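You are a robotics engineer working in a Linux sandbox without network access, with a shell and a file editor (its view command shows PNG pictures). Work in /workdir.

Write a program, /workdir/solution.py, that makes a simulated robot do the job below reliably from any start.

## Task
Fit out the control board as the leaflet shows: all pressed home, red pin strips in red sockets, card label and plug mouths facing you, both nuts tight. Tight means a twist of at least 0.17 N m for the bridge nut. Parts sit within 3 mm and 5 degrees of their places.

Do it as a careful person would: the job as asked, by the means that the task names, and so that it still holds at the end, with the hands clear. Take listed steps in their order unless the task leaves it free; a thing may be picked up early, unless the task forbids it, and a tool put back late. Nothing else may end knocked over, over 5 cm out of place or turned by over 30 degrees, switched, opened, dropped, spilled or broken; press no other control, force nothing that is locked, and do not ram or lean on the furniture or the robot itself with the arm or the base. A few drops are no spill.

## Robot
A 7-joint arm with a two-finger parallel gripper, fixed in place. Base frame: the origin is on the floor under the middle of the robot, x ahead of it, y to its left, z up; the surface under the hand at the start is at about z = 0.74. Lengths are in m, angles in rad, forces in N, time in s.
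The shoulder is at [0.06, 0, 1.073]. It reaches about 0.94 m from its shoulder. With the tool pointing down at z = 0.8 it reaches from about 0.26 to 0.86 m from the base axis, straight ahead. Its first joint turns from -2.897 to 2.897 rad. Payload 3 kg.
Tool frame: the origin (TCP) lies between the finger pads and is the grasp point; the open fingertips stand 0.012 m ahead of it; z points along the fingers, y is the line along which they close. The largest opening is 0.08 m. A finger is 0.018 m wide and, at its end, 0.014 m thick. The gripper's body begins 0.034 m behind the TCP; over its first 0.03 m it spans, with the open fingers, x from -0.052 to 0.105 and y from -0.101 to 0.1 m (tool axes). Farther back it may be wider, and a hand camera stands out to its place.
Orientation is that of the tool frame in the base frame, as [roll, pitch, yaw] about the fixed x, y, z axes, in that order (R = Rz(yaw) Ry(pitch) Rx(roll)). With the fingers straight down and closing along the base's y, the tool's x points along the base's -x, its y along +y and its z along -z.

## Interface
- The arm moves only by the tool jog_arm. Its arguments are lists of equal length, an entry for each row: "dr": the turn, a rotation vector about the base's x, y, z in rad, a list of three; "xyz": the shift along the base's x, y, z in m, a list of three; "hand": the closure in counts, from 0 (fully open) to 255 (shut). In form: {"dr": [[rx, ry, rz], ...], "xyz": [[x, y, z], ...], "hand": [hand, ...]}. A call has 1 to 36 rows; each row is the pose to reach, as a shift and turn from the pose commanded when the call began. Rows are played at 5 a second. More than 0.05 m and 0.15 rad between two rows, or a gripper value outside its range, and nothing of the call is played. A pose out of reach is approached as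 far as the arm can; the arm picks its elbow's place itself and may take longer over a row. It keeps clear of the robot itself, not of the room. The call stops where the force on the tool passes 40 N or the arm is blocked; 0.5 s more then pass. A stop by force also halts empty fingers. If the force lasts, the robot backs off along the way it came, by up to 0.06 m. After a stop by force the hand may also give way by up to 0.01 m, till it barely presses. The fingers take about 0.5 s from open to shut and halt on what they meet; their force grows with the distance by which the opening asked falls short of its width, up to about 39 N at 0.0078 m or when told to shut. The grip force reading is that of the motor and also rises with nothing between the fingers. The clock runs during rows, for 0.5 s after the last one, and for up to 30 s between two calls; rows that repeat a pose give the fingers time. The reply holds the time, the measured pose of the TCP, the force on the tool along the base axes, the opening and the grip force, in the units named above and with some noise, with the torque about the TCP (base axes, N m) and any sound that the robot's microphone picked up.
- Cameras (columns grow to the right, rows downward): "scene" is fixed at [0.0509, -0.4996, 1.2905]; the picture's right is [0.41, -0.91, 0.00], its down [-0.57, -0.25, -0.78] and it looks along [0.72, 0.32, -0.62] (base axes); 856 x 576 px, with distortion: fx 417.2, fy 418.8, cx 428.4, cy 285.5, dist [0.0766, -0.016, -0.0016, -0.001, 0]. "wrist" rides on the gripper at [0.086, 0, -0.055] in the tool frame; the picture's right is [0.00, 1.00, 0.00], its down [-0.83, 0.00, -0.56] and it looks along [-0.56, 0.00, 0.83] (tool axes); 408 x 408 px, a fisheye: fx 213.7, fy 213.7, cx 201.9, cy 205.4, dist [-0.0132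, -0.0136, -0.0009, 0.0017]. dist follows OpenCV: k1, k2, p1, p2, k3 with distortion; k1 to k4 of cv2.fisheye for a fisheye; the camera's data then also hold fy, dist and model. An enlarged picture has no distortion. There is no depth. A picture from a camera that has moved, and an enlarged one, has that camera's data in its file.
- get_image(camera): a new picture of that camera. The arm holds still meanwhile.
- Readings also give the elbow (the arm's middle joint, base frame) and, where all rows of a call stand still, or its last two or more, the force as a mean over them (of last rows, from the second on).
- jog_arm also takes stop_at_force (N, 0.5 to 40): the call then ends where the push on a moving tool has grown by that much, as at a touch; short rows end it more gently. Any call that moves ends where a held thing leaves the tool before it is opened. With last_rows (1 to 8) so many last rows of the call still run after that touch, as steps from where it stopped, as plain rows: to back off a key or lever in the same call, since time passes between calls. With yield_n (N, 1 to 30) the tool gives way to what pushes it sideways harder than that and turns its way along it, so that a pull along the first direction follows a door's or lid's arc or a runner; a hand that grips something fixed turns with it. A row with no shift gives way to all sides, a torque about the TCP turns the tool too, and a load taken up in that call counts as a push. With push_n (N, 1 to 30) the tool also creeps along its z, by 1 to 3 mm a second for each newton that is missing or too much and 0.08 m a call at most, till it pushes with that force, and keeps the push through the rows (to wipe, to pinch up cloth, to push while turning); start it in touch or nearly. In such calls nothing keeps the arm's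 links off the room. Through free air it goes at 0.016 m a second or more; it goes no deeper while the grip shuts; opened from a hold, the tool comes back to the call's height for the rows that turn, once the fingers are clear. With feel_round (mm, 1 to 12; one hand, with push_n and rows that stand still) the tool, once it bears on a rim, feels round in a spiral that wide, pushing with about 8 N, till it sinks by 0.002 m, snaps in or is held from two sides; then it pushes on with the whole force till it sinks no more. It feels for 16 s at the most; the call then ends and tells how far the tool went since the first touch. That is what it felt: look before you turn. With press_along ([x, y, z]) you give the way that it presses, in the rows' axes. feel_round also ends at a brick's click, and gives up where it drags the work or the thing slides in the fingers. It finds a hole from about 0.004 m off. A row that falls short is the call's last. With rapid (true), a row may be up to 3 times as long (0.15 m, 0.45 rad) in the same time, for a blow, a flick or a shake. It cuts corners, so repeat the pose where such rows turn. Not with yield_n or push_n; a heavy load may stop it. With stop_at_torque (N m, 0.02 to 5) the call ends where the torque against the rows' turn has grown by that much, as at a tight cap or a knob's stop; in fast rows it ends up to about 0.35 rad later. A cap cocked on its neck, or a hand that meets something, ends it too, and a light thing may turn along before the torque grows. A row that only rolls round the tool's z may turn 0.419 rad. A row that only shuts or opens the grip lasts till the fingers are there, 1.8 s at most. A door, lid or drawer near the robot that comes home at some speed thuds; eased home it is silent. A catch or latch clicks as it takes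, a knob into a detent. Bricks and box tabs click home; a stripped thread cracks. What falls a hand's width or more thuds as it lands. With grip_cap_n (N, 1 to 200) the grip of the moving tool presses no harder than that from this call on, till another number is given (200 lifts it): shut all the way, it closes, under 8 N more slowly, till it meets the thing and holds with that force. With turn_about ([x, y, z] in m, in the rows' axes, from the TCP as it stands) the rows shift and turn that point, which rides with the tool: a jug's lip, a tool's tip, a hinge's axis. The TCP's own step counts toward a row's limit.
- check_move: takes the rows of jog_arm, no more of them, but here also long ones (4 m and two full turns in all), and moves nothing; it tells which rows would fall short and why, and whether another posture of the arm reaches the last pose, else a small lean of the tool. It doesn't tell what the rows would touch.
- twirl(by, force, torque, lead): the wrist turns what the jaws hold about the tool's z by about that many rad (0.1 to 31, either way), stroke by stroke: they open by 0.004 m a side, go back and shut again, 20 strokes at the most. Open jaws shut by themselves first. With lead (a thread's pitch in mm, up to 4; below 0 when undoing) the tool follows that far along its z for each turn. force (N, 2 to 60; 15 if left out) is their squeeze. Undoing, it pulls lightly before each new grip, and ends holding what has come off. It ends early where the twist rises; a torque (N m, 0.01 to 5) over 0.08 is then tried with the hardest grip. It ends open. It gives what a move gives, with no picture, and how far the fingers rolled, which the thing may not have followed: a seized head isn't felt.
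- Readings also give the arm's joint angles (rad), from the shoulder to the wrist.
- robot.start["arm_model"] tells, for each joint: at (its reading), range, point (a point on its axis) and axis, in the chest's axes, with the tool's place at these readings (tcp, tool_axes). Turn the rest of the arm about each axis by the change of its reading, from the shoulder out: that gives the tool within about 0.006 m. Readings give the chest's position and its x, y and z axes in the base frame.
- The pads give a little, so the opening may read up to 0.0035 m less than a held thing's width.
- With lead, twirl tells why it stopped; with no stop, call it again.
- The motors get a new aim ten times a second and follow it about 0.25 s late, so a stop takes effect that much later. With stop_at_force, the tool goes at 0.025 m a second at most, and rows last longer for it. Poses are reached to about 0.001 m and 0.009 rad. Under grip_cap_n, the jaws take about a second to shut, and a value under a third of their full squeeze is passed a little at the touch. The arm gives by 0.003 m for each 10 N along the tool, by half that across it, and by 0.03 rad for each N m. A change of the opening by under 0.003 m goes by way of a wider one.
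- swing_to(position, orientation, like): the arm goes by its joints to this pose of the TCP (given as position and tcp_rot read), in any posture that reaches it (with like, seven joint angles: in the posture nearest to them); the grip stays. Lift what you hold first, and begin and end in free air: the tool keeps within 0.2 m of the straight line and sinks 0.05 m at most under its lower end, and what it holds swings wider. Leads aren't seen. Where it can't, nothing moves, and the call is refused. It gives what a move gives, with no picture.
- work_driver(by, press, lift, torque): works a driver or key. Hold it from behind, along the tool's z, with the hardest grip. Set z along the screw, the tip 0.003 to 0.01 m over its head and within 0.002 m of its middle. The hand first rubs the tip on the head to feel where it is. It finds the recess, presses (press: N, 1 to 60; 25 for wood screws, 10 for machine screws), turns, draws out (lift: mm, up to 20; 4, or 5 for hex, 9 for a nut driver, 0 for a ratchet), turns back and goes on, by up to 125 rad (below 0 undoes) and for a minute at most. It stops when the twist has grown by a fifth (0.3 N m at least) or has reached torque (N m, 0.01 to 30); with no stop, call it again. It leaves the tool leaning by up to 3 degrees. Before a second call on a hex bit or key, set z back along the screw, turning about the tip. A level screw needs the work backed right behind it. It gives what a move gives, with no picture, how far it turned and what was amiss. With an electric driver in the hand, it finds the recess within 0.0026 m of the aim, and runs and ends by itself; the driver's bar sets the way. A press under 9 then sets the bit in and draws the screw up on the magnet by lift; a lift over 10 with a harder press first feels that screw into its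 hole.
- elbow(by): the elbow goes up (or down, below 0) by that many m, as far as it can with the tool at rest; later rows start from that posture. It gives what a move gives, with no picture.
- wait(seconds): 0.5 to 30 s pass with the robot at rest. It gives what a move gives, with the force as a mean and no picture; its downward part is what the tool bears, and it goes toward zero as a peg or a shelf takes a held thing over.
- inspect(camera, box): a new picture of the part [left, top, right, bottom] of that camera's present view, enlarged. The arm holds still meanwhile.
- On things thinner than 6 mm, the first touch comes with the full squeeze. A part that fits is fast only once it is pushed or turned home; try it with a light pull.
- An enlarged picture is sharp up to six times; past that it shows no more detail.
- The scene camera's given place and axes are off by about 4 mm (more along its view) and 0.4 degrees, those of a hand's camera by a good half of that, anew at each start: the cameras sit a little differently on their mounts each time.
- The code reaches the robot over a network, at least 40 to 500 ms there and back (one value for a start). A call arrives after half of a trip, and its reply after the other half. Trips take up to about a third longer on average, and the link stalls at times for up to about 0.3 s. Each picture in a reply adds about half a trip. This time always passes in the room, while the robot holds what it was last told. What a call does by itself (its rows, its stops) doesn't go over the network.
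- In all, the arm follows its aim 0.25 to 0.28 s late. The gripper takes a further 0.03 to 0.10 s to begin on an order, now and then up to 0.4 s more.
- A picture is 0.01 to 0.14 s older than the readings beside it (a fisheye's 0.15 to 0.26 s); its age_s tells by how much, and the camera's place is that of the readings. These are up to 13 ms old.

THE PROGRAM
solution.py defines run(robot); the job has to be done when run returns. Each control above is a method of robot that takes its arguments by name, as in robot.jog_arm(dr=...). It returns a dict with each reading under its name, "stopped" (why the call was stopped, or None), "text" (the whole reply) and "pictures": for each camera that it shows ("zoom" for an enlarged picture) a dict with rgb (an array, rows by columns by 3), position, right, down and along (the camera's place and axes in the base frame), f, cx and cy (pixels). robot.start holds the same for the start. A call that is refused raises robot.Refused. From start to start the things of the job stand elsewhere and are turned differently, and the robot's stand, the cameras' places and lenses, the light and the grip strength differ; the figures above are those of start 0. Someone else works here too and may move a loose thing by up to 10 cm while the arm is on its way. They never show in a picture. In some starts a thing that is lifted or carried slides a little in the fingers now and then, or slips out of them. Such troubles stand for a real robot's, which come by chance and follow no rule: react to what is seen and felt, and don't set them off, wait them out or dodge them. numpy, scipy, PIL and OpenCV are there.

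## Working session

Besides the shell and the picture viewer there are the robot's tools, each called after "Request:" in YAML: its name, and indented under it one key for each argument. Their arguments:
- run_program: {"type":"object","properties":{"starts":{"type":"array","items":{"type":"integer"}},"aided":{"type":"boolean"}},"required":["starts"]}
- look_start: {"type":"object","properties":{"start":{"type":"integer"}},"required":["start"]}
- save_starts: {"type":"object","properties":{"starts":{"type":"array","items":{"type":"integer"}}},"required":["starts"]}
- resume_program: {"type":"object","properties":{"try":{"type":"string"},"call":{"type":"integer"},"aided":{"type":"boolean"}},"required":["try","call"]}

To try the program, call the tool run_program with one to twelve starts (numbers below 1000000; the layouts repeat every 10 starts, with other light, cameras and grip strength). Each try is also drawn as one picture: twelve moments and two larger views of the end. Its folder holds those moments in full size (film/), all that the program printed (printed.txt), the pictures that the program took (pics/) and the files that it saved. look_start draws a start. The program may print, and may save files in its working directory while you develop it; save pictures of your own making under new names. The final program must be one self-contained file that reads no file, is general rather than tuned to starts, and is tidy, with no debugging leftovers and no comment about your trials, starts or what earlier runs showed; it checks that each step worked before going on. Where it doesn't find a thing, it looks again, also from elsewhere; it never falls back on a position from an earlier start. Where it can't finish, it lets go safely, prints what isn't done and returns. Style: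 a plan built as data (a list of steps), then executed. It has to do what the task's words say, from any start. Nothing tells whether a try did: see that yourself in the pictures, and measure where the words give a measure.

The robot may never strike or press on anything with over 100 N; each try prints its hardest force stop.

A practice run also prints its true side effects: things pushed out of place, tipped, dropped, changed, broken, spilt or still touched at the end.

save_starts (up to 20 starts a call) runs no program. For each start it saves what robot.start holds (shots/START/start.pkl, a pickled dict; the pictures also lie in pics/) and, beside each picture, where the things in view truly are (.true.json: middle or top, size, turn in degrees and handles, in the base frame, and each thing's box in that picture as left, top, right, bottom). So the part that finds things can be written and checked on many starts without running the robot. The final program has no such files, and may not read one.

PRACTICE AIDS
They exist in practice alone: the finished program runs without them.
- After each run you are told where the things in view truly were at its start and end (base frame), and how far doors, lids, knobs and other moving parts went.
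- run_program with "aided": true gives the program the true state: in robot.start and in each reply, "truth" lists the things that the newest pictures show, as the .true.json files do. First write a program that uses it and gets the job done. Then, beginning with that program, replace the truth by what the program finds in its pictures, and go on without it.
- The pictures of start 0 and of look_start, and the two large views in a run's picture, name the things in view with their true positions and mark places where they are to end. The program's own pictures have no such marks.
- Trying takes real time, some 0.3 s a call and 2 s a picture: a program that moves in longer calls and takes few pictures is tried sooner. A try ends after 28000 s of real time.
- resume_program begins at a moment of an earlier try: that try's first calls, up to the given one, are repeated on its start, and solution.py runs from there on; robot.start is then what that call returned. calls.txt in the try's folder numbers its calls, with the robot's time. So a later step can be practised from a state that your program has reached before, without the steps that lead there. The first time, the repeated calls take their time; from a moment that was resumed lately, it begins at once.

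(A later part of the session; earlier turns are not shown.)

Request:
run_program:
  starts: [3,13,23,33,43]

```text
start 3: the program ran to its end; ended at 113 s after 54 calls; force stops 0; side effects: board driver1 is still touched; picture: runs/027_start3/film.png
truly, at the start (base frame, m): control board middle [0.669, -0.003, 0.77], turned -86.0 degrees; fan bridge middle [0.518, 0.321, 0.758], turned -28.0 degrees; blue stepper driver middle [0.555, 0.147, 0.751], turned 0.0 degrees; blue stepper driver middle [0.737, 0.301, 0.758], turned -132.0 degrees; blue stepper driver middle [0.784, 0.09, 0.751], turned -14.0 degrees; blue stepper driver middle [0.675, 0.459, 0.751], turned 69.0 degrees; gold stepper driver middle [0.555, -0.01, 0.751], turned -131.0 degrees; gold stepper driver middle [0.558, 0.107, 0.751], turned 117.0 degrees; red fuse middle [0.624, -0.208, 0.746], turned 70.0 degrees; blue fuse middle [0.451, -0.244, 0.742], turned 139.0 degrees; terminal plug middle [0.768, -0.228, 0.755], turned -75.0 degrees; terminal plug middle [0.504, -0.305, 0.751], turned -27.0 degrees; terminal plug middle [0.622, -0.249, 0.755], turned 33.0 degrees; plug-in relay middle [0.403, -0.327, 0.755], turned -146.0 degrees; radio module middle [0.633, -0.475, 0.748], turned 4.0 degrees; memory card middle [0.582, -0.317, 0.76], turned -90.0 degrees
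truly, at the end (base frame, m): control board middle [0.669, -0.003, 0.77], turned -86.0 degrees; fan bridge middle [0.503, 0.301, 0.757], turned -28.0 degrees; blue stepper driver middle [0.557, 0.134, 0.751], turned 3.0 degrees; blue stepper driver middle [0.734, 0.298, 0.793], turned -132.0 degrees; blue stepper driver middle [0.784, 0.09, 0.751], turned -14.0 degrees; blue stepper driver middle [0.675, 0.459, 0.751], turned 69.0 degrees; gold stepper driver middle [0.555, -0.01, 0.751], turned -131.0 degrees; gold stepper driver middle [0.558, 0.107, 0.751], turned 117.0 degrees; blue fuse middle [0.451, -0.244, 0.742], turned 139.0 degrees; terminal plug middle [0.504, -0.305, 0.751], turned -27.0 degrees; plug-in relay middle [0.403, -0.327, 0.755], turned -146.0 degrees; bridge nut middle [0.507, -0.051, 0.746], turned 17.0 degrees; bridge nut middle [0.388, -0.193, 0.746], turned -5.0 degrees; control board parts tray middle [0.647, 0.273, 0.747], turned -87.0 degrees; control board leaflet middle [0.913, -0.022, 0.873], turned -90.0 degrees
/workdir/runs/027_start3 0
0 free

start 13: the program ran to its end; ended at 25 s after 12 calls; force stops 0; side effects: board driver1 is still touched; picture: runs/027_start13/film.png
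truly, at the start (base frame, m): control board middle [0.669, -0.003, 0.77], turned -86.0 degrees; fan bridge middle [0.518, 0.321, 0.758], turned -28.0 degrees; blue stepper driver middle [0.555, 0.147, 0.751], turned 0.0 degrees; blue stepper driver middle [0.737, 0.301, 0.758], turned -132.0 degrees; blue stepper driver middle [0.784, 0.09, 0.751], turned -14.0 degrees; blue stepper driver middle [0.675, 0.459, 0.751], turned 69.0 degrees; gold stepper driver middle [0.555, -0.01, 0.751], turned -131.0 degrees; gold stepper driver middle [0.558, 0.107, 0.751], turned 117.0 degrees; red fuse middle [0.624, -0.208, 0.746], turned 70.0 degrees; blue fuse middle [0.451, -0.244, 0.742], turned 139.0 degrees; terminal plug middle [0.768, -0.228, 0.755], turned -75.0 degrees; terminal plug middle [0.504, -0.305, 0.751], turned -27.0 degrees; terminal plug middle [0.622, -0.249, 0.755], turned 33.0 degrees; plug-in relay middle [0.403, -0.327, 0.755], turned -146.0 degrees; radio module middle [0.633, -0.475, 0.748], turned 4.0 degrees; memory card middle [0.582, -0.317, 0.76], turned -90.0 degrees
truly, at the end (base frame, m): control board middle [0.669, -0.003, 0.77], turned -86.0 degrees; fan bridge middle [0.517, 0.321, 0.758], turned -28.0 degrees; blue stepper driver middle [0.555, 0.147, 0.751], turned 0.0 degrees; blue stepper driver middle [0.736, 0.304, 0.758], turned -133.0 degrees; blue stepper driver middle [0.784, 0.09, 0.751], turned -14.0 degrees; blue stepper driver middle [0.675, 0.459, 0.751], turned 69.0 degrees; gold stepper driver middle [0.555, -0.01, 0.751], turned -131.0 degrees; gold stepper driver middle [0.558, 0.107, 0.751], turned 117.0 degrees; blue fuse middle [0.451, -0.244, 0.742], turned 139.0 degrees; terminal plug middle [0.504,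 -0.305, 0.751], turned -27.0 degrees; plug-in relay middle [0.403, -0.327, 0.755], turned -146.0 degrees; bridge nut middle [0.507, -0.051, 0.746], turned 17.0 degrees; bridge nut middle [0.388, -0.193, 0.746], turned -5.0 degrees; control board parts tray middle [0.649, 0.284, 0.747], turned -89.0 degrees; control board leaflet middle [0.913, -0.022, 0.873], turned -90.0 degrees
/workdir/runs/027_start13 1
1 free

start 23: the program ran to its end; ended at 114 s after 57 calls; force stops 0; side effects: none; picture: runs/027_start23/film.png
truly, at the start (base frame, m): control board middle [0.669, -0.003, 0.77], turned -86.0 degrees; fan bridge middle [0.518, 0.321, 0.758], turned -28.0 degrees; blue stepper driver middle [0.555, 0.147, 0.751], turned 0.0 degrees; blue stepper driver middle [0.737, 0.301, 0.758], turned -132.0 degrees; blue stepper driver middle [0.784, 0.09, 0.751], turned -14.0 degrees; blue stepper driver middle [0.675, 0.459, 0.751], turned 69.0 degrees; gold stepper driver middle [0.555, -0.01, 0.751], turned -131.0 degrees; gold stepper driver middle [0.558, 0.107, 0.751], turned 117.0 degrees; red fuse middle [0.624, -0.208, 0.746], turned 70.0 degrees; blue fuse middle [0.451, -0.244, 0.742], turned 139.0 degrees; yellow fuse middle [0.822, -0.304, 0.742], turned -47.0 degrees; terminal plug middle [0.768, -0.228, 0.755], turned -75.0 degrees; terminal plug middle [0.504, -0.305, 0.751], turned -27.0 degrees; terminal plug middle [0.622, -0.249, 0.755], turned 33.0 degrees; plug-in relay middle [0.403, -0.327, 0.755], turned -146.0 degrees; radio module middle [0.633, -0.475, 0.748], turned 4.0 degrees
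truly, at the end (base frame, m): control board middle [0.669, -0.003, 0.77], turned -86.0 degrees; fan bridge middle [0.512, 0.309, 0.758], turned -27.0 degrees; blue stepper driver middle [0.556, 0.138, 0.751], turned 2.0 degrees; blue stepper driver middle [0.737, 0.3, 0.757], turned -131.0 degrees; blue stepper driver middle [0.784, 0.09, 0.751], turned -14.0 degrees; blue stepper driver middle [0.675, 0.459, 0.751], turned 69.0 degrees; gold stepper driver middle [0.555, -0.01, 0.751], turned -131.0 degrees; gold stepper driver middle [0.558, 0.107, 0.751], turned 117.0 degrees; red fuse middle [0.624, -0.208, 0.746], turned 70.0 degrees; blue fuse middle [0.451, -0.244, 0.742], turned 139.0 degrees; yellow fuse middle [0.822, -0.304, 0.742], turned -47.0 degrees; terminal plug middle [0.768, -0.228, 0.755], turned -75.0 degrees; terminal plug middle [0.504, -0.305, 0.751], turned -27.0 degrees; terminal plug middle [0.622, -0.249, 0.755], turned 33.0 degrees; plug-in relay middle [0.403, -0.327, 0.755], turned -146.0 degrees; radio module middle [0.633, -0.475, 0.748], turned 4.0 degrees
/workdir/runs/027_start23 2

start 33: the program ran to its end; ended at 164 s after 75 calls; force stops 0; side effects: none; picture: runs/027_start33/film.png
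truly, at the start (base frame, m): control board middle [0.669, -0.002, 0.77], turned -86.0 degrees; fan bridge middle [0.518, 0.321, 0.758], turned -28.0 degrees; blue stepper driver middle [0.555, 0.147, 0.751], turned 0.0 degrees; blue stepper driver middle [0.737, 0.302, 0.758], turned -132.0 degrees; blue stepper driver middle [0.784, 0.09, 0.751], turned -14.0 degrees; blue stepper driver middle [0.675, 0.459, 0.751], turned 69.0 degrees; gold stepper driver middle [0.555, -0.01, 0.751], turned -131.0 degrees; gold stepper driver middle [0.558, 0.107, 0.751], turned 117.0 degrees; red fuse middle [0.624, -0.207, 0.746], turned 70.0 degrees; blue fuse middle [0.451, -0.243, 0.742], turned 139.0 degrees; yellow fuse middle [0.822, -0.304, 0.742], turned -47.0 degrees; terminal plug middle [0.768, -0.228, 0.755], turned -75.0 degrees; terminal plug middle [0.504, -0.305, 0.751], turned -27.0 degrees; terminal plug middle [0.622, -0.249, 0.755], turned 33.0 degrees; plug-in relay middle [0.404, -0.327, 0.755], turned -146.0 degrees; radio module middle [0.633, -0.475, 0.748], turned 4.0 degrees
truly, at the end (base frame, m): control board middle [0.669, -0.002, 0.77], turned -86.0 degrees; fan bridge middle [0.448, 0.33, 0.754], turned -25.0 degrees; blue stepper driver middle [0.557, 0.134, 0.751], turned 4.0 degrees; blue stepper driver middle [0.736, 0.298, 0.758], turned -132.0 degrees; blue stepper driver middle [0.784, 0.09, 0.751], turned -14.0 degrees; blue stepper driver middle [0.675, 0.459, 0.751], turned 69.0 degrees; gold stepper driver middle [0.555, -0.01, 0.751], turned -131.0 degrees; gold stepper driver middle [0.558, 0.107, 0.751], turned 117.0 degrees; red fuse middle [0.624, -0.207, 0.746], turned 70.0 degrees; blue fuse middle [0.451, -0.243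, 0.742], turned 139.0 degrees; yellow fuse middle [0.822, -0.304, 0.742], turned -47.0 degrees; terminal plug middle [0.768, -0.228, 0.755], turned -75.0 degrees; terminal plug middle [0.504, -0.305, 0.751], turned -27.0 degrees; terminal plug middle [0.622, -0.249, 0.755], turned 33.0 degrees; plug-in relay middle [0.404, -0.327, 0.755], turned -146.0 degrees; radio module middle [0.633, -0.475, 0.748], turned 4.0 degrees
/workdir/runs/027_start33 3

start 43: the program ran to its end; ended at 139 s after 61 calls; force stops 0; side effects: none; picture: runs/027_start43/film.png
truly, at the start (base frame, m): control board middle [0.669, -0.002, 0.77], turned -86.0 degrees; fan bridge middle [0.518, 0.321, 0.758], turned -28.0 degrees; blue stepper driver middle [0.555, 0.147, 0.751], turned 0.0 degrees; blue stepper driver middle [0.737, 0.302, 0.758], turned -132.0 degrees; blue stepper driver middle [0.784, 0.09, 0.751], turned -14.0 degrees; blue stepper driver middle [0.675, 0.459, 0.751], turned 69.0 degrees; gold stepper driver middle [0.555, -0.01, 0.751], turned -131.0 degrees; gold stepper driver middle [0.558, 0.107, 0.751], turned 117.0 degrees; red fuse middle [0.624, -0.207, 0.746], turned 70.0 degrees; blue fuse middle [0.451, -0.243, 0.742], turned 139.0 degrees; terminal plug middle [0.768, -0.228, 0.755], turned -75.0 degrees; terminal plug middle [0.504, -0.305, 0.751], turned -27.0 degrees; terminal plug middle [0.622, -0.249, 0.755], turned 33.0 degrees; plug-in relay middle [0.404, -0.327, 0.755], turned -146.0 degrees; radio module middle [0.633, -0.475, 0.748], turned 4.0 degrees; memory card middle [0.582, -0.317, 0.76], turned -90.0 degrees
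truly, at the end (base frame, m): control board middle [0.669, -0.002, 0.77], turned -86.0 degrees; fan bridge middle [0.502, 0.305, 0.757], turned -29.0 degrees; blue stepper driver middle [0.556, 0.137, 0.751], turned 3.0 degrees; blue stepper driver middle [0.739, 0.3, 0.762], turned -132.0 degrees; blue stepper driver middle [0.784, 0.09, 0.751], turned -14.0 degrees; blue stepper driver middle [0.675, 0.459, 0.751], turned 69.0 degrees; gold stepper driver middle [0.555, -0.01, 0.751], turned -131.0 degrees; gold stepper driver middle [0.558, 0.107, 0.751], turned 117.0 degrees; red fuse middle [0.624, -0.207, 0.746], turned 70.0 degrees; blue fuse middle [0.451, -0.243, 0.742], turned 139.0 degrees; terminal plug middle [0.768, -0.228, 0.755], turned -75.0 degrees; terminal plug middle [0.504, -0.305, 0.751], turned -27.0 degrees; terminal plug middle [0.622, -0.249, 0.755], turned 33.0 degrees; plug-in relay middle [0.404, -0.327, 0.755], turned -146.0 degrees; radio module middle [0.633, -0.475, 0.748], turned 4.0 degrees; memory card middle [0.582, -0.317, 0.76], turned -90.0 degrees
/workdir/runs/027_start43 4
```

```bash
cd /workdir && for s in 3 13 23 33 43; do echo "== $s"; cut -c14-120 runs/027_start$s/log.txt | grep -v "swing\|closed" | head -20; done
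```

```text
== 3
p1  lifted z 9.7 w 2.66 [-0.3  0.3] m(tool) [ 0.14 -0.05  0.02] o 11.5
p2 round 0 dz -0.9  z 13.0 w 2.32 [-0.3 -0. ] m(tool) [ 0.16 -0.03  0.  ] o 11.7
p3 round 1 dz -0.6  z 12.7 w 2.48 [-0.5 -0.3] m(tool) [ 0.12 -0.04 -0.01] o 11.3
p4 round 2 dz -0.5  z 12.5 w 1.89 [-0.3  0. ] m(tool) [ 0.06 -0.05 -0.05] o 11.2
p5 round 3 dz 0.8  z 12.3 w 1.61 [ 0.1 -0.3] m(tool) [ 0.04 -0.03 -0.08] o 11.4
p6 round 4 dz -0.1  z 13.0 w 1.88 [-0.2  0.4] m(tool) [-0.04 -0.08  0.03] o 13.9
p7 round 5 dz -12.4  z 13.0 w 0.21 [ 0.2 -0. ] m(tool) [ 0.01 -0.02 -0.05] o 14.3
p8 END free
== 13
p1  lifted z 12.2 w -1.45 [ 0.4 -0.3] m(tool) [-0.01 -0.01 -0.01] o 0.0
p2 END free
== 23
p1  lifted z 9.5 w 1.90 [-0.3  0.1] m(tool) [ 0.17 -0.02  0.03] o 11.4
p2 round 0 dz -0.9  z 8.0 w 2.42 [-0.2  0.3] m(tool) [ 0.11 -0.03  0.03] o 11.3
p3 round 1 dz -1.3  z 8.2 w 2.01 [-0.2  0.6] m(tool) [ 0.11 -0.02 -0.02] o 11.2
p4 round 2 dz -1.4  z 8.8 w 1.93 [-0.2  0.2] m(tool) [ 0.04 -0.04 -0.03] o 11.1
p5 round 3 dz -1.5  z 8.8 w 1.35 [-0.4  0.2] m(tool) [ 0.04 -0.05 -0.04] o 11.4
p6 round 4 dz -1.3  z 8.3 w 1.81 [-0.   0.3] m(tool) [ 0.04 -0.04 -0.05] o 11.4
p7 round 5 dz -1.2  z 8.6 w 1.65 [ 0.2 -0.4] m(tool) [ 0.01 -0.03  0.  ] o 11.1
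== 33
p1  lifted z 9.0 w 1.80 [-0.3  0.1] m(tool) [ 0.19 -0.02  0.04] o 11.3
p2 round 0 dz -1.0  z 11.2 w 1.85 [-0.   0.3] m(tool) [ 0.19 -0.02  0.03] o 11.4
p3   twist 30 3 stopped in row 4: the torque grew by the
p3   twist -30 4 stopped in row 4: the torque grew by the
p3 round 1 dz -1.3  z 14.4 w 1.96 [0.1 0.2] m(tool) [ 0.16 -0.01  0.08] o 11.2
p4   twist 30 3 stopped in row 3: the torque grew by the
p4   twist -30 7 stopped in row 5: the torque grew by the
p4 round 2 dz -1.4  z 14.4 w 2.00 [0.1 0.3] m(tool) [ 0.21 -0.03  0.07] o 11.7
p5   twist 30 3 stopped in row 4: the torque grew by the
p5   twist -30 30 None
p5 round 3 dz -1.2  z 15.3 w 2.07 [-0.3  0.1] m(tool) [ 0.17 -0.02  0.07] o 11.5
p6   twist 30 3 stopped in row 4: the torque grew by the
p6   twist -30 30 None
p6 round 4 dz -1.1  z 14.7 w 2.05 [-0.  -0.2] m(tool) [ 0.22 -0.01  0.04] o 11.5
p7   twist 30 4 stopped in row 4: the torque grew by the
p7   twist -30 29 None
p7 round 5 dz -0.6  z 14.5 w 1.41 [-0.3  0.2] m(tool) [0.2  0.03 0.03] o 11.4
== 43
p1  lifted z 9.9 w 2.45 [-0.2  0.7] m(tool) [ 0.16 -0.08  0.08] o 11.4
p2 round 0 dz -0.8  z 13.1 w 2.18 [-0.1  0.1] m(tool) [ 0.14 -0.01 -0.02] o 11.7
p3 round 1 dz -4.3  z 13.4 w 1.86 [-0.2  0.2] m(tool) [0.03 0.01 0.01] o 14.4
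p4 round 2 dz -4.5  z 14.5 w 2.26 [0.2 0.4] m(tool) [ 0.14 -0.01  0.06] o 11.8
p5 round 3 dz -0.2  z 14.0 w 2.15 [0.3 0.1] m(tool) [ 0.06  0.01 -0.01] o 11.4
p6 round 4 dz -1.4  z 12.1 w 1.48 [-0.3 -0. ] m(tool) [-0.05 -0.01 -0.03] o 14.1
p7 round 5 dz -4.4  z 13.5 w 1.82 [-0.6 -0.2] m(tool) [-0.03 -0.   -0.04] o 14.1
```

```bash
cd /workdir; ls src; wc -l src/*.py dev.py; cat mk.sh
```

```text
10_geometry.py
20_models.py
30_view.py
40_survey.py
45_world.py
50_arm.py
55_look.py
60_plan.py
70_hands.py
90_job.py
   270 src/10_geometry.py
   174 src/20_models.py
   421 src/30_view.py
   178 src/40_survey.py
   162 src/45_world.py
   252 src/50_arm.py
   240 src/55_look.py
   320 src/60_plan.py
   154 src/70_hands.py
   101 src/90_job.py
   102 dev.py
  2374 total
#!/bin/bash
cd /workdir && cat src/[0-9]*.py dev.py "$@" > solution.py && python -c "import solution" && echo built
```

```bash
cd /workdir; cat src/10_geometry.py src/20_models.py
```

```text
"""Fits out the control board as its leaflet shows.

The job is a list of steps (PLAN). Things are found with the wrist camera by fitting box models of the kit to
enlarged pictures; grasps and paths are checked against a height map of everything seen.
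"""
import itertools
from dataclasses import dataclass, field
from functools import cached_property, lru_cache

import cv2
import numpy as np
from scipy import sparse
from scipy.optimize import differential_evolution
from scipy.spatial.transform import Rotation

cv2.setNumThreads(1)

MM = 0.001
UP = np.array([0.0, 0.0, 1.0])
SIDES = (-1, 1)


class Trouble(Exception):
    """A step went wrong in a way that a fresh look may mend."""


# ---------------------------------------------------------------- rigid motions

def pose(R=None, p=(0, 0, 0)):
    T = np.eye(4)
    T[:3, 3] = p
    if R is not None:
        T[:3, :3] = R
    return T


def turn(axis, degrees):
    i, j = {"x": (1, 2), "y": (2, 0), "z": (0, 1)}[axis]
    R, angle = np.eye(3), np.radians(degrees)
    R[i, i] = R[j, j] = np.cos(angle)
    R[j, i], R[i, j] = np.sin(angle), -np.sin(angle)
    return R


def inverse(T):
    return pose(T[:3, :3].T, -T[:3, :3].T @ T[:3, 3])


def apply(T, points):
    return np.asarray(points) @ T[:3, :3].T + T[:3, 3]


def shifted(T, by):
    return pose(T[:3, :3], T[:3, 3] + by)


def turned(T, R, about):
    return pose(R @ T[:3, :3], about + R @ (T[:3, 3] - about))


def norm(v):
    return np.sqrt(np.einsum("...i,...i", v, v))


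def unit(v):
    return v / (norm(v)[..., None] + 1e-12)


def rotvec(R):
    return cv2.Rodrigues(np.ascontiguousarray(R, float))[0].ravel()


def rotmat(v):
    return cv2.Rodrigues(np.asarray(v, float))[0]


def degrees_between(a, b):
    return np.degrees(np.arccos(np.clip(unit(a) @ unit(b), -1, 1)))


def degrees_apart(A, B):
    return np.degrees(np.arccos(np.clip(((A[:3, :3] * B[:3, :3]).sum() - 1) / 2, -1, 1)))


def least_turn(a, b):
    return rotmat(unit(np.cross(a, b)) * np.radians(degrees_between(a, b)))


def heading(v):
    return np.degrees(np.arctan2(v[1], v[0]))


def bearing(degrees):
    return turn("z", degrees)[:, 0]


def wrapped(degrees, period=360):
    return (degrees + period / 2) % period - period / 2


def ramp(x, zero, one):
    return np.clip((x - zero) / (one - zero), 0, 1)


def blend(A, B, share):
    R = rotmat(share * rotvec(B[:3, :3] @ A[:3, :3].T)) @ A[:3, :3]
    return pose(R, A[:3, 3] + share * (B[:3, 3] - A[:3, 3]))


# ---------------------------------------------------------------- shapes

COLOURS = ["blue", "purple", "red", "green", "yellow", "orange", "black", "white", "grey", "metal", "wood", "any"]


@dataclass
class Solid:
    """A box or an upright cylinder; flat ones are prints."""
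    colour: str
    lo: np.ndarray
    hi: np.ndarray
    bevel: float = 0.0
    round: bool = False

    @cached_property
    def corners(self):
        if not self.round:
            return np.array(list(itertools.product(*zip(self.lo, self.hi))))
        middle, radius = (self.lo + self.hi) / 2 * [1, 1, 0], (self.hi[0] - self.lo[0]) / 2
        return np.array([middle + radius * bearing(a) + z * UP
                         for a in range(0, 360, 30) for z in (self.lo[2], self.hi[2])])


def box(colour, x, y, wide, deep, z0, z1, bevel=0.0):
    return Solid(colour, np.array([x - wide / 2, y - deep / 2, z0]) * MM,
                 np.array([x + wide / 2, y + deep / 2, z1]) * MM, bevel * MM)


def disc(colour, x, y, diameter, z0, z1):
    solid = box(colour, x, y, diameter, diameter, z0, z1)
    solid.round = True
    return solid


def spaced(a, b, step):
    n = max(1, round((b - a) / step))
    return a + (np.arange(n) + 0.5) * (b - a) / n


def box_edges(solid, step):
    """Rows of: point on the bevel's axis, tangent, and the normals of the two faces that meet there."""
    lo, hi, eye = solid.lo + solid.bevel, solid.hi - solid.bevel, np.eye(3)
    for a in range(3):
        b, c = (a + 1) % 3, (a + 2) % 3
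        if hi[a] - lo[a] < 0.9 * MM:
            continue
        for sb, sc, t in itertools.product(SIDES, SIDES, spaced(lo[a], hi[a], step)):
            if hi[2] == lo[2] and (eye[b] * sb + eye[c] * sc)[2] < 0:
                continue
            p = np.where(eye[b] * sb + eye[c] * sc > 0, hi, lo)
            p[a] = t
            yield p, eye[a], eye[b] * sb, eye[c] * sc


def disc_edges(solid, step):
    middle, radius = (solid.lo + solid.hi) / 2, (solid.hi[0] - solid.lo[0]) / 2
    n = int(np.clip(2 * np.pi * radius / step, 12, 48))
    for angle in np.arange(n) * 360 / n:
        out, along = bearing(angle), bearing(angle + 90)
        rim = middle * [1, 1, 0] + radius * out
        yield rim + UP * solid.hi[2], along, out, UP
        if solid.hi[2] - solid.lo[2] > 0.9 * MM:
            yield rim + UP * solid.lo[2], along, out, -UP
            for z in spaced(solid.lo[2], solid.hi[2], step):
                yield rim + UP * z, UP, bearing(angle - 180 / n), bearing(angle + 180 / n)


def surface(solid, step):
    """Rows of: point on the surface, normal times the area it stands for."""
    middle, half = (solid.lo + solid.hi) / 2, (solid.hi - solid.lo) / 2
    for a, side in itertools.product(range(3), SIDES):
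        b, c = (a + 1) % 3, (a + 2) % 3
        if min(half[b], half[c]) < 0.3 * MM:
            continue
        grid = list(itertools.product(spaced(-half[b], half[b], step), spaced(-half[c], half[c], step)))
        for u, v in grid:
            d, normal = np.zeros(3), np.eye(3)[a] * side
            d[[a, b, c]] = side * half[a], u, v
            if solid.round and a < 2:
                normal = unit(d * [1, 1, 0])
                d = normal * half[0] + UP * d[2]
            if not solid.round or np.hypot(d[0], d[1]) <= half[0] * 1.001:
                yield middle + d, normal * 4 * half[b] * half[c] / len(grid)


def shell(solid, step):
    """Points all over a solid, its edges and corners included."""
    axes = [np.linspace(a, b, int(np.ceil((b - a) / step)) + 1) for a, b in zip(solid.lo, solid.hi)]
    points = np.stack(np.meshgrid(*axes), -1).reshape(-1, 3)
    points = points[((points == solid.lo) | (points == solid.hi)).any(1)]
    if solid.round:
        out = (points - (solid.lo + solid.hi) / 2) * [1, 1, 0]
        points = points - out + unit(out) * np.abs(out).max(1, keepdims=True)
    return points


def blocked(points, eye, lo, hi):
    """Which points are hidden from the eye by one of the boxes lo..hi."""
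    if not len(points) or not len(lo):
        return np.zeros(len(points), bool)
    ray = eye - points
    rate = (1 / np.where(np.abs(ray) < 1e-9, 1e-9, ray)).astype(np.float32)
    start = points.astype(np.float32)
    enter, leave = np.zeros((len(points), len(lo)), np.float32), np.ones((len(points), len(lo)), np.float32)
    for k in range(3):
        a = (lo[:, k].astype(np.float32) - start[:, k, None]) * rate[:, k, None]
        b = (hi[:, k].astype(np.float32) - start[:, k, None]) * rate[:, k, None]
        enter, leave = np.maximum(enter, np.minimum(a, b)), np.minimum(leave, np.maximum(a, b))
    return (enter < leave).any(axis=1)


class Shape:
    """Solids in one frame, with sample points on their edges and faces."""

    def __init__(self, solids, step):
        self.solids, self.step = solids, step
        self.corners = np.vstack([s.corners for s in solids])
        self.middle = (self.corners.min(0) + self.corners.max(0)) / 2
        self.radius = norm(self.corners - self.middle).max()
        thick = [s for s in solids if (s.hi - s.lo > 0.5 * MM).all()]
        inset = [np.r_[(s.hi - s.lo)[:2] * 0.146, 0] if s.round else np.full(3, 0.3 * s.bevel) for s in thick]
        inset = np.array(inset) + 0.05 * MM
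        self.core = np.array([s.lo for s in thick]) + inset, np.array([s.hi for s in thick]) - inset
        edges = [list((disc_edges if s.round else box_edges)(s, step)) for s in solids]
        owner = np.repeat(np.arange(len(solids)), [len(e) for e in edges])
        self.edge, self.tangent, self.normal_a, self.normal_b = np.array(sum(edges, [])).transpose(1, 0, 2)
        self.bevel = np.array([s.bevel for s in solids])[owner, None]
        self.smooth = (self.normal_a * self.normal_b).sum(1) > 0.5
        self.fine = np.array([np.sort(s.hi - s.lo)[1] < MM for s in solids])[owner]
        faces = [list(surface(s, 1.3 * step)) for s in solids]
        self.skin_colour = np.repeat([COLOURS.index(s.colour) for s in solids], [len(f) for f in faces])
        self.skin, self.skin_area = np.array(sum(faces, [])).transpose(1, 0, 2)
        for k, solid in enumerate(solids):
            if (solid.hi - solid.lo).min() < 0.5 * MM:
                under = ((self.skin > solid.lo - 0.2 * MM) & (self.skin < solid.hi + 0.2 * MM)).all(1)
                self.skin_colour[under] = COLOURS.index(solid.colour)

    @cached_property
    def cloud(self):
        return np.vstack([shell(s, self.step) for s in self.solids])

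    def edges_seen(self, eye, among=True):
        """The edge samples that show from the eye (in the shape's frame): indices, places and worth."""
        ray = eye - self.edge
        a, b = (self.normal_a * ray).sum(1) > 0, (self.normal_b * ray).sum(1) > 0
        index = np.flatnonzero(np.where(self.smooth, a != b, a | b) & among)
        crease = unit(self.normal_a[index] + self.normal_b[index])
        across = np.cross(self.tangent[index], unit(ray[index]))
        side = unit(across) * np.sign((across * crease).sum(1))[:, None]
        rim = (a != b)[index]
        points = self.edge[index] + self.bevel[index] * np.where(rim[:, None], side, crease)
        worth = norm(across) * np.where(rim, 1, 0.6) * np.where(self.fine[index], 0.4, 1)
        clear = ~blocked(points, eye, *self.core)
        return index[clear], points[clear], worth[clear]

    def skin_seen(self, eye, among=True):
        """The face samples that show from the eye: indices and the areas that they cover in its view."""
        area = (self.skin_area * unit(eye - self.skin)).sum(1)
        index = np.flatnonzero((area > 0.12 * norm(self.skin_area)) & among)
        index = index[~blocked(self.skin[index] + 0.1 * MM * unit(self.skin_area[index]), eye, *self.core)]
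        return index, area[index]


# ---------------------------------------------------------------- the kit, in mm
# A part's origin lies under its middle, level with its pins' tips. Its axes are the board's once it is
# fitted: x to the right, y to the back, z up. The board's and the trays' origins lie on the table.

DRIVER_ROW, FUSE_ROW, PLUG_ROW = 40, -4, -46
COLUMNS = (-90, -56, -22)
DECK, POST, SHOULDER, STUD = 12, 106, 42.5, 60
TRAY_FLOOR, HOLDER_TOP = 4, 12.5
LEAFLET_LEAN = 28.7


def pin_strips(row):
    strips = [box("red", 0, row, 20.25, 2.65, 6.1, 8.9), box("black", 0, -row, 20.25, 2.65, 6.1, 8.9)]
    return strips + [box("any", 2.54 * (k - 3.5), s * row, 0.7, 0.7, 0, 6.1) for k in range(8) for s in SIDES]


def driver(colour):
    sink = [box(colour, 0, 0, 13.95, 11.95, 10.4, 12.6)]
    sink += [box(colour, 3.145 * k, 0, 1.4, 11.95, 12.6, 21.9) for k in range(-2, 3)]
    return sink + [box("any", 0, 0, 20.3, 12.5, 8.9, 10.4)] + pin_strips(6.35)


def fuse(colour):
    body = [box(colour, 0, 0, 18.2, 4.5, 6.2, 16.5, 0.4), box(colour, 0, 0, 19.1, 5.4, 16.5, 18.4, 0.3)]
    return body + [box("metal", 4.6 * s, 0, 5, 1, 0, 6.2) for s in SIDES]


def plug():
    solids = [box("green", 0, 0, 16.6, 13, 8, 23, 0.8), box("green", 0, 0, 14, 7, 0, 8, 0.5)]
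    for s in SIDES:
        solids += [disc("metal", 3.8 * s, 0, 3.35, 23, 23.35), box("black", 3.8 * s, -6.55, 5, 0.1, 11.5, 17.5)]
    return solids


def relay():
    blades = [box("metal", 5 * s, 4.5 * t, 5, 0.8, 0, 7.6) for s in SIDES for t in SIDES]
    return [box("white", 0, 0, 23, 16, 7.6, 29.6, 0.8)] + blades


def radio():
    return [box("metal", 0, 0, 18, 14, 10.4, 16.35, 0.4), box("black", 0, 0, 26, 18, 8.9, 10.4)] + pin_strips(8.9)


def card():
    label = [box("metal", 0, -1.1, 20, 0.1, 19.7, 30.2), box("red", 0, -1.1, 20, 0.1, 15, 19.7)]
    return [box("blue", 0, 0, 24, 2.1, 0, 32, 0.2)] + label


def stick():
    return [box("purple", 0, 0, 15.8, 7.9, 6, 38.3, 1.6), box("metal", 0, 0, 8.4, 2.4, 0, 6)]


def nut():
    return [disc("metal", 0, 0, 23.2, 3.1, 13.1), disc("metal", 0, 0, 12, 0, 3.1), disc("any", 0, 0, 6.6, 13.1, 13.1)]


def bridge():
    solids = [box("orange", 0, 0, 232, 44, 0, 4.3)]
    for s in SIDES:
        solids += [box("black", 45 * s, 0, 39.7, 39.7, 4.3, 14.4), disc("any", POST * s, 0, 6.2, 4.3, 4.3)]
    return solids


def board():
    solids = [box("green", 0, 0, 230, 135, 2, DECK), box("black", 30, -2, 19.65, 19.65, DECK, 13.4),
              box("metal", 94, -46, 12.15, 6.1, DECK, 19.3), box("metal", 88, -2, 27.8, 5.8, DECK, 23.9)]
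    for s, strip in zip(SIDES, ("black", "red")):
        solids += [box("black", 0, 76.5 * s, 249.5, 2.6, 0, 15.7), box("black", 123.45 * s, 0, 2.6, 150.4, 0, 15.7),
                   disc("yellow", POST * s, DRIVER_ROW, 10.7, DECK, SHOULDER),
                   disc("yellow", POST * s, DRIVER_ROW, 4.5, SHOULDER, STUD),
                   box("black", 16, -44 + 4.5 * s, 18.5, 4.3, DECK, 21),
                   box(strip, 55, -42 + 9 * s, 22, 4.76, DECK, 20.5)]
        solids += [box(strip, x, DRIVER_ROW + 6.35 * s, 22.15, 4.72, DECK, 20.6) for x in range(-75, 76, 30)]
    for x in range(-75, 76, 30):
        solids += [box("white", x, 63.1, 13, 5.1, DECK, 19.4),
                   box("blue" if x < 30 else "yellow", x, 56, 18.35, 4.55, DECK, DECK)]
    for x, colour in zip(COLUMNS, ("red", "blue", "yellow")):
        solids += [box("black", x, FUSE_ROW, 18.05, 4.63, DECK, 20.9), box(colour, x, FUSE_ROW, 26.4, 9.4, DECK, DECK),
                   box("green", x, PLUG_ROW, 17.8, 10.8, DECK, 20.9)]
    return solids


def tray(holders, rails=()):
    solids = [box("grey", 0, 0, 244, 244, 0, TRAY_FLOOR)]
    for s in SIDES:
        solids += [box("grey", 0, 123.5 * s, 250, 3, 0, 10.5, 1), box("grey", 123.5 * s, 0, 3, 244, 0, 10.5, 1)]
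    for x, y, wide, deep, top in holders:
        solids += [box("grey", x, y, wide, deep, TRAY_FLOOR, top), box("any", x, y, wide - 4.3, deep - 4.4, top, top)]
    return solids + [box("grey", x, -70, 8, 52, TRAY_FLOOR, 14) for x in rails]


DRIVER_HOLDERS = [(x, y + 6.35 * s, 24, 6.9, HOLDER_TOP) for x in (-75, 0, 75) for y in (80, 10) for s in SIDES]
FUSE_HOLDERS = [(x, 80, 20.1, 6.8, HOLDER_TOP) for x in (-90, -30, 30)]
CARD_HOLDER, STICK_HOLDER = (30, -70, 30, 8, 16), (88, -70, 14.2, 8.2, 11.2)
OTHER_HOLDERS = [(x, 5, 19.8, 12.9, HOLDER_TOP) for x in (-90, -30, 30)]
OTHER_HOLDERS += [(x, -70 + row * s, wide, 6.9, HOLDER_TOP) for x, row, wide in ((-90, 4.5, 21), (-30, 9, 24)) for s in SIDES]


@dataclass(eq=False)
class Kind:
    name: str
    solids: list
    handed: bool = False        # whether its front differs from its back
    holders: list = ()          # trays and their holders that it stands in, if it can't stand on the table
    step: float = 1.5

    @cached_property
    def shape(self):
        return Shape(self.solids, self.step * MM)

    @cached_property
    def sketches(self):
        return Sketches(self.shape)

    @property
    def tongue(self):
        """How far it goes into a socket, in mm."""
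        return min([solid.lo[2] / MM for solid in self.solids if solid.lo[2] > 0] + [12])

    @property
    def round(self):
        return self.solids[0].round


BOARD = Kind("board", board(), step=2.5)
DRIVER_TRAY = Kind("driver tray", tray(DRIVER_HOLDERS, (-75, 75)), step=2.5)
FITTINGS_TRAY = Kind("fittings tray", tray(FUSE_HOLDERS + OTHER_HOLDERS + [CARD_HOLDER, STICK_HOLDER]), step=2.5)
BLADE_SLOTS = [(FITTINGS_TRAY, holder) for holder in FUSE_HOLDERS] + [(DRIVER_TRAY, holder) for holder in DRIVER_HOLDERS[::2]]
BLUE_DRIVER = Kind("blue driver", driver("blue"), True)
GOLD_DRIVER = Kind("gold driver", driver("yellow"), True)
FUSES = [Kind(colour + " fuse", fuse(colour), holders=BLADE_SLOTS) for colour in ("red", "blue", "yellow")]
PLUG = Kind("plug", plug(), True)
RELAY = Kind("relay", relay())
RADIO = Kind("radio module", radio(), True)
CARD = Kind("memory card", card(), True, [(FITTINGS_TRAY, CARD_HOLDER)])
STICK = Kind("memory stick", stick(), holders=[(FITTINGS_TRAY, STICK_HOLDER)])
NUT = Kind("nut", nut())
BRIDGE = Kind("fan bridge", bridge(), step=3)
COLOURLESS = (RELAY, RADIO, NUT)
LEAFLET = Kind("leaflet", [box("any", 0, 1, 420, 2, 0, 295)], step=8)
LEAFLET_FOOT = Kind("leaflet's foot", [box("any", 0, 95, 420, 194, 0, 6)], step=20)


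@dataclass(eq=False)
class Thing:
    kind: Kind
    T: np.ndarray
    exact: bool = False         # whether its pose comes from a close look
    views: list = field(default_factory=list)

    @property
    def middle(self):
        return apply(self.T, self.kind.shape.middle)

    @property
    def tilt(self):
        return degrees_between(self.T[:3, 2], UP)


# The hand in the tool's frame, in mm.

def span(x, y, z):
    return Solid("any", np.array([min(x), min(y), min(z)]) * MM, np.array([max(x), max(y), max(z)]) * MM)


FINGERTIP = 12.3 * MM
PAD = span((-9, 9), (0, 14.5), (-6, 12.3))
FINGER = [PAD, span((-10.5, 10.5), (8, 21), (-14, -4)), span((-10.5, 10.5), (8, 28), (-34, -12))]
PALM = span((-21, 21), (-102, 102), (-100, -34))
HAND = [PALM, span((-53, -20), (-16, 16), (-95, -47)), span((70, 104), (-15, 15), (-90, -56.5)),
        span((20, 75), (-8, 8), (-100, -62))]
WRIST = span((-52, 52), (-90, 52), (-260, -100))
```

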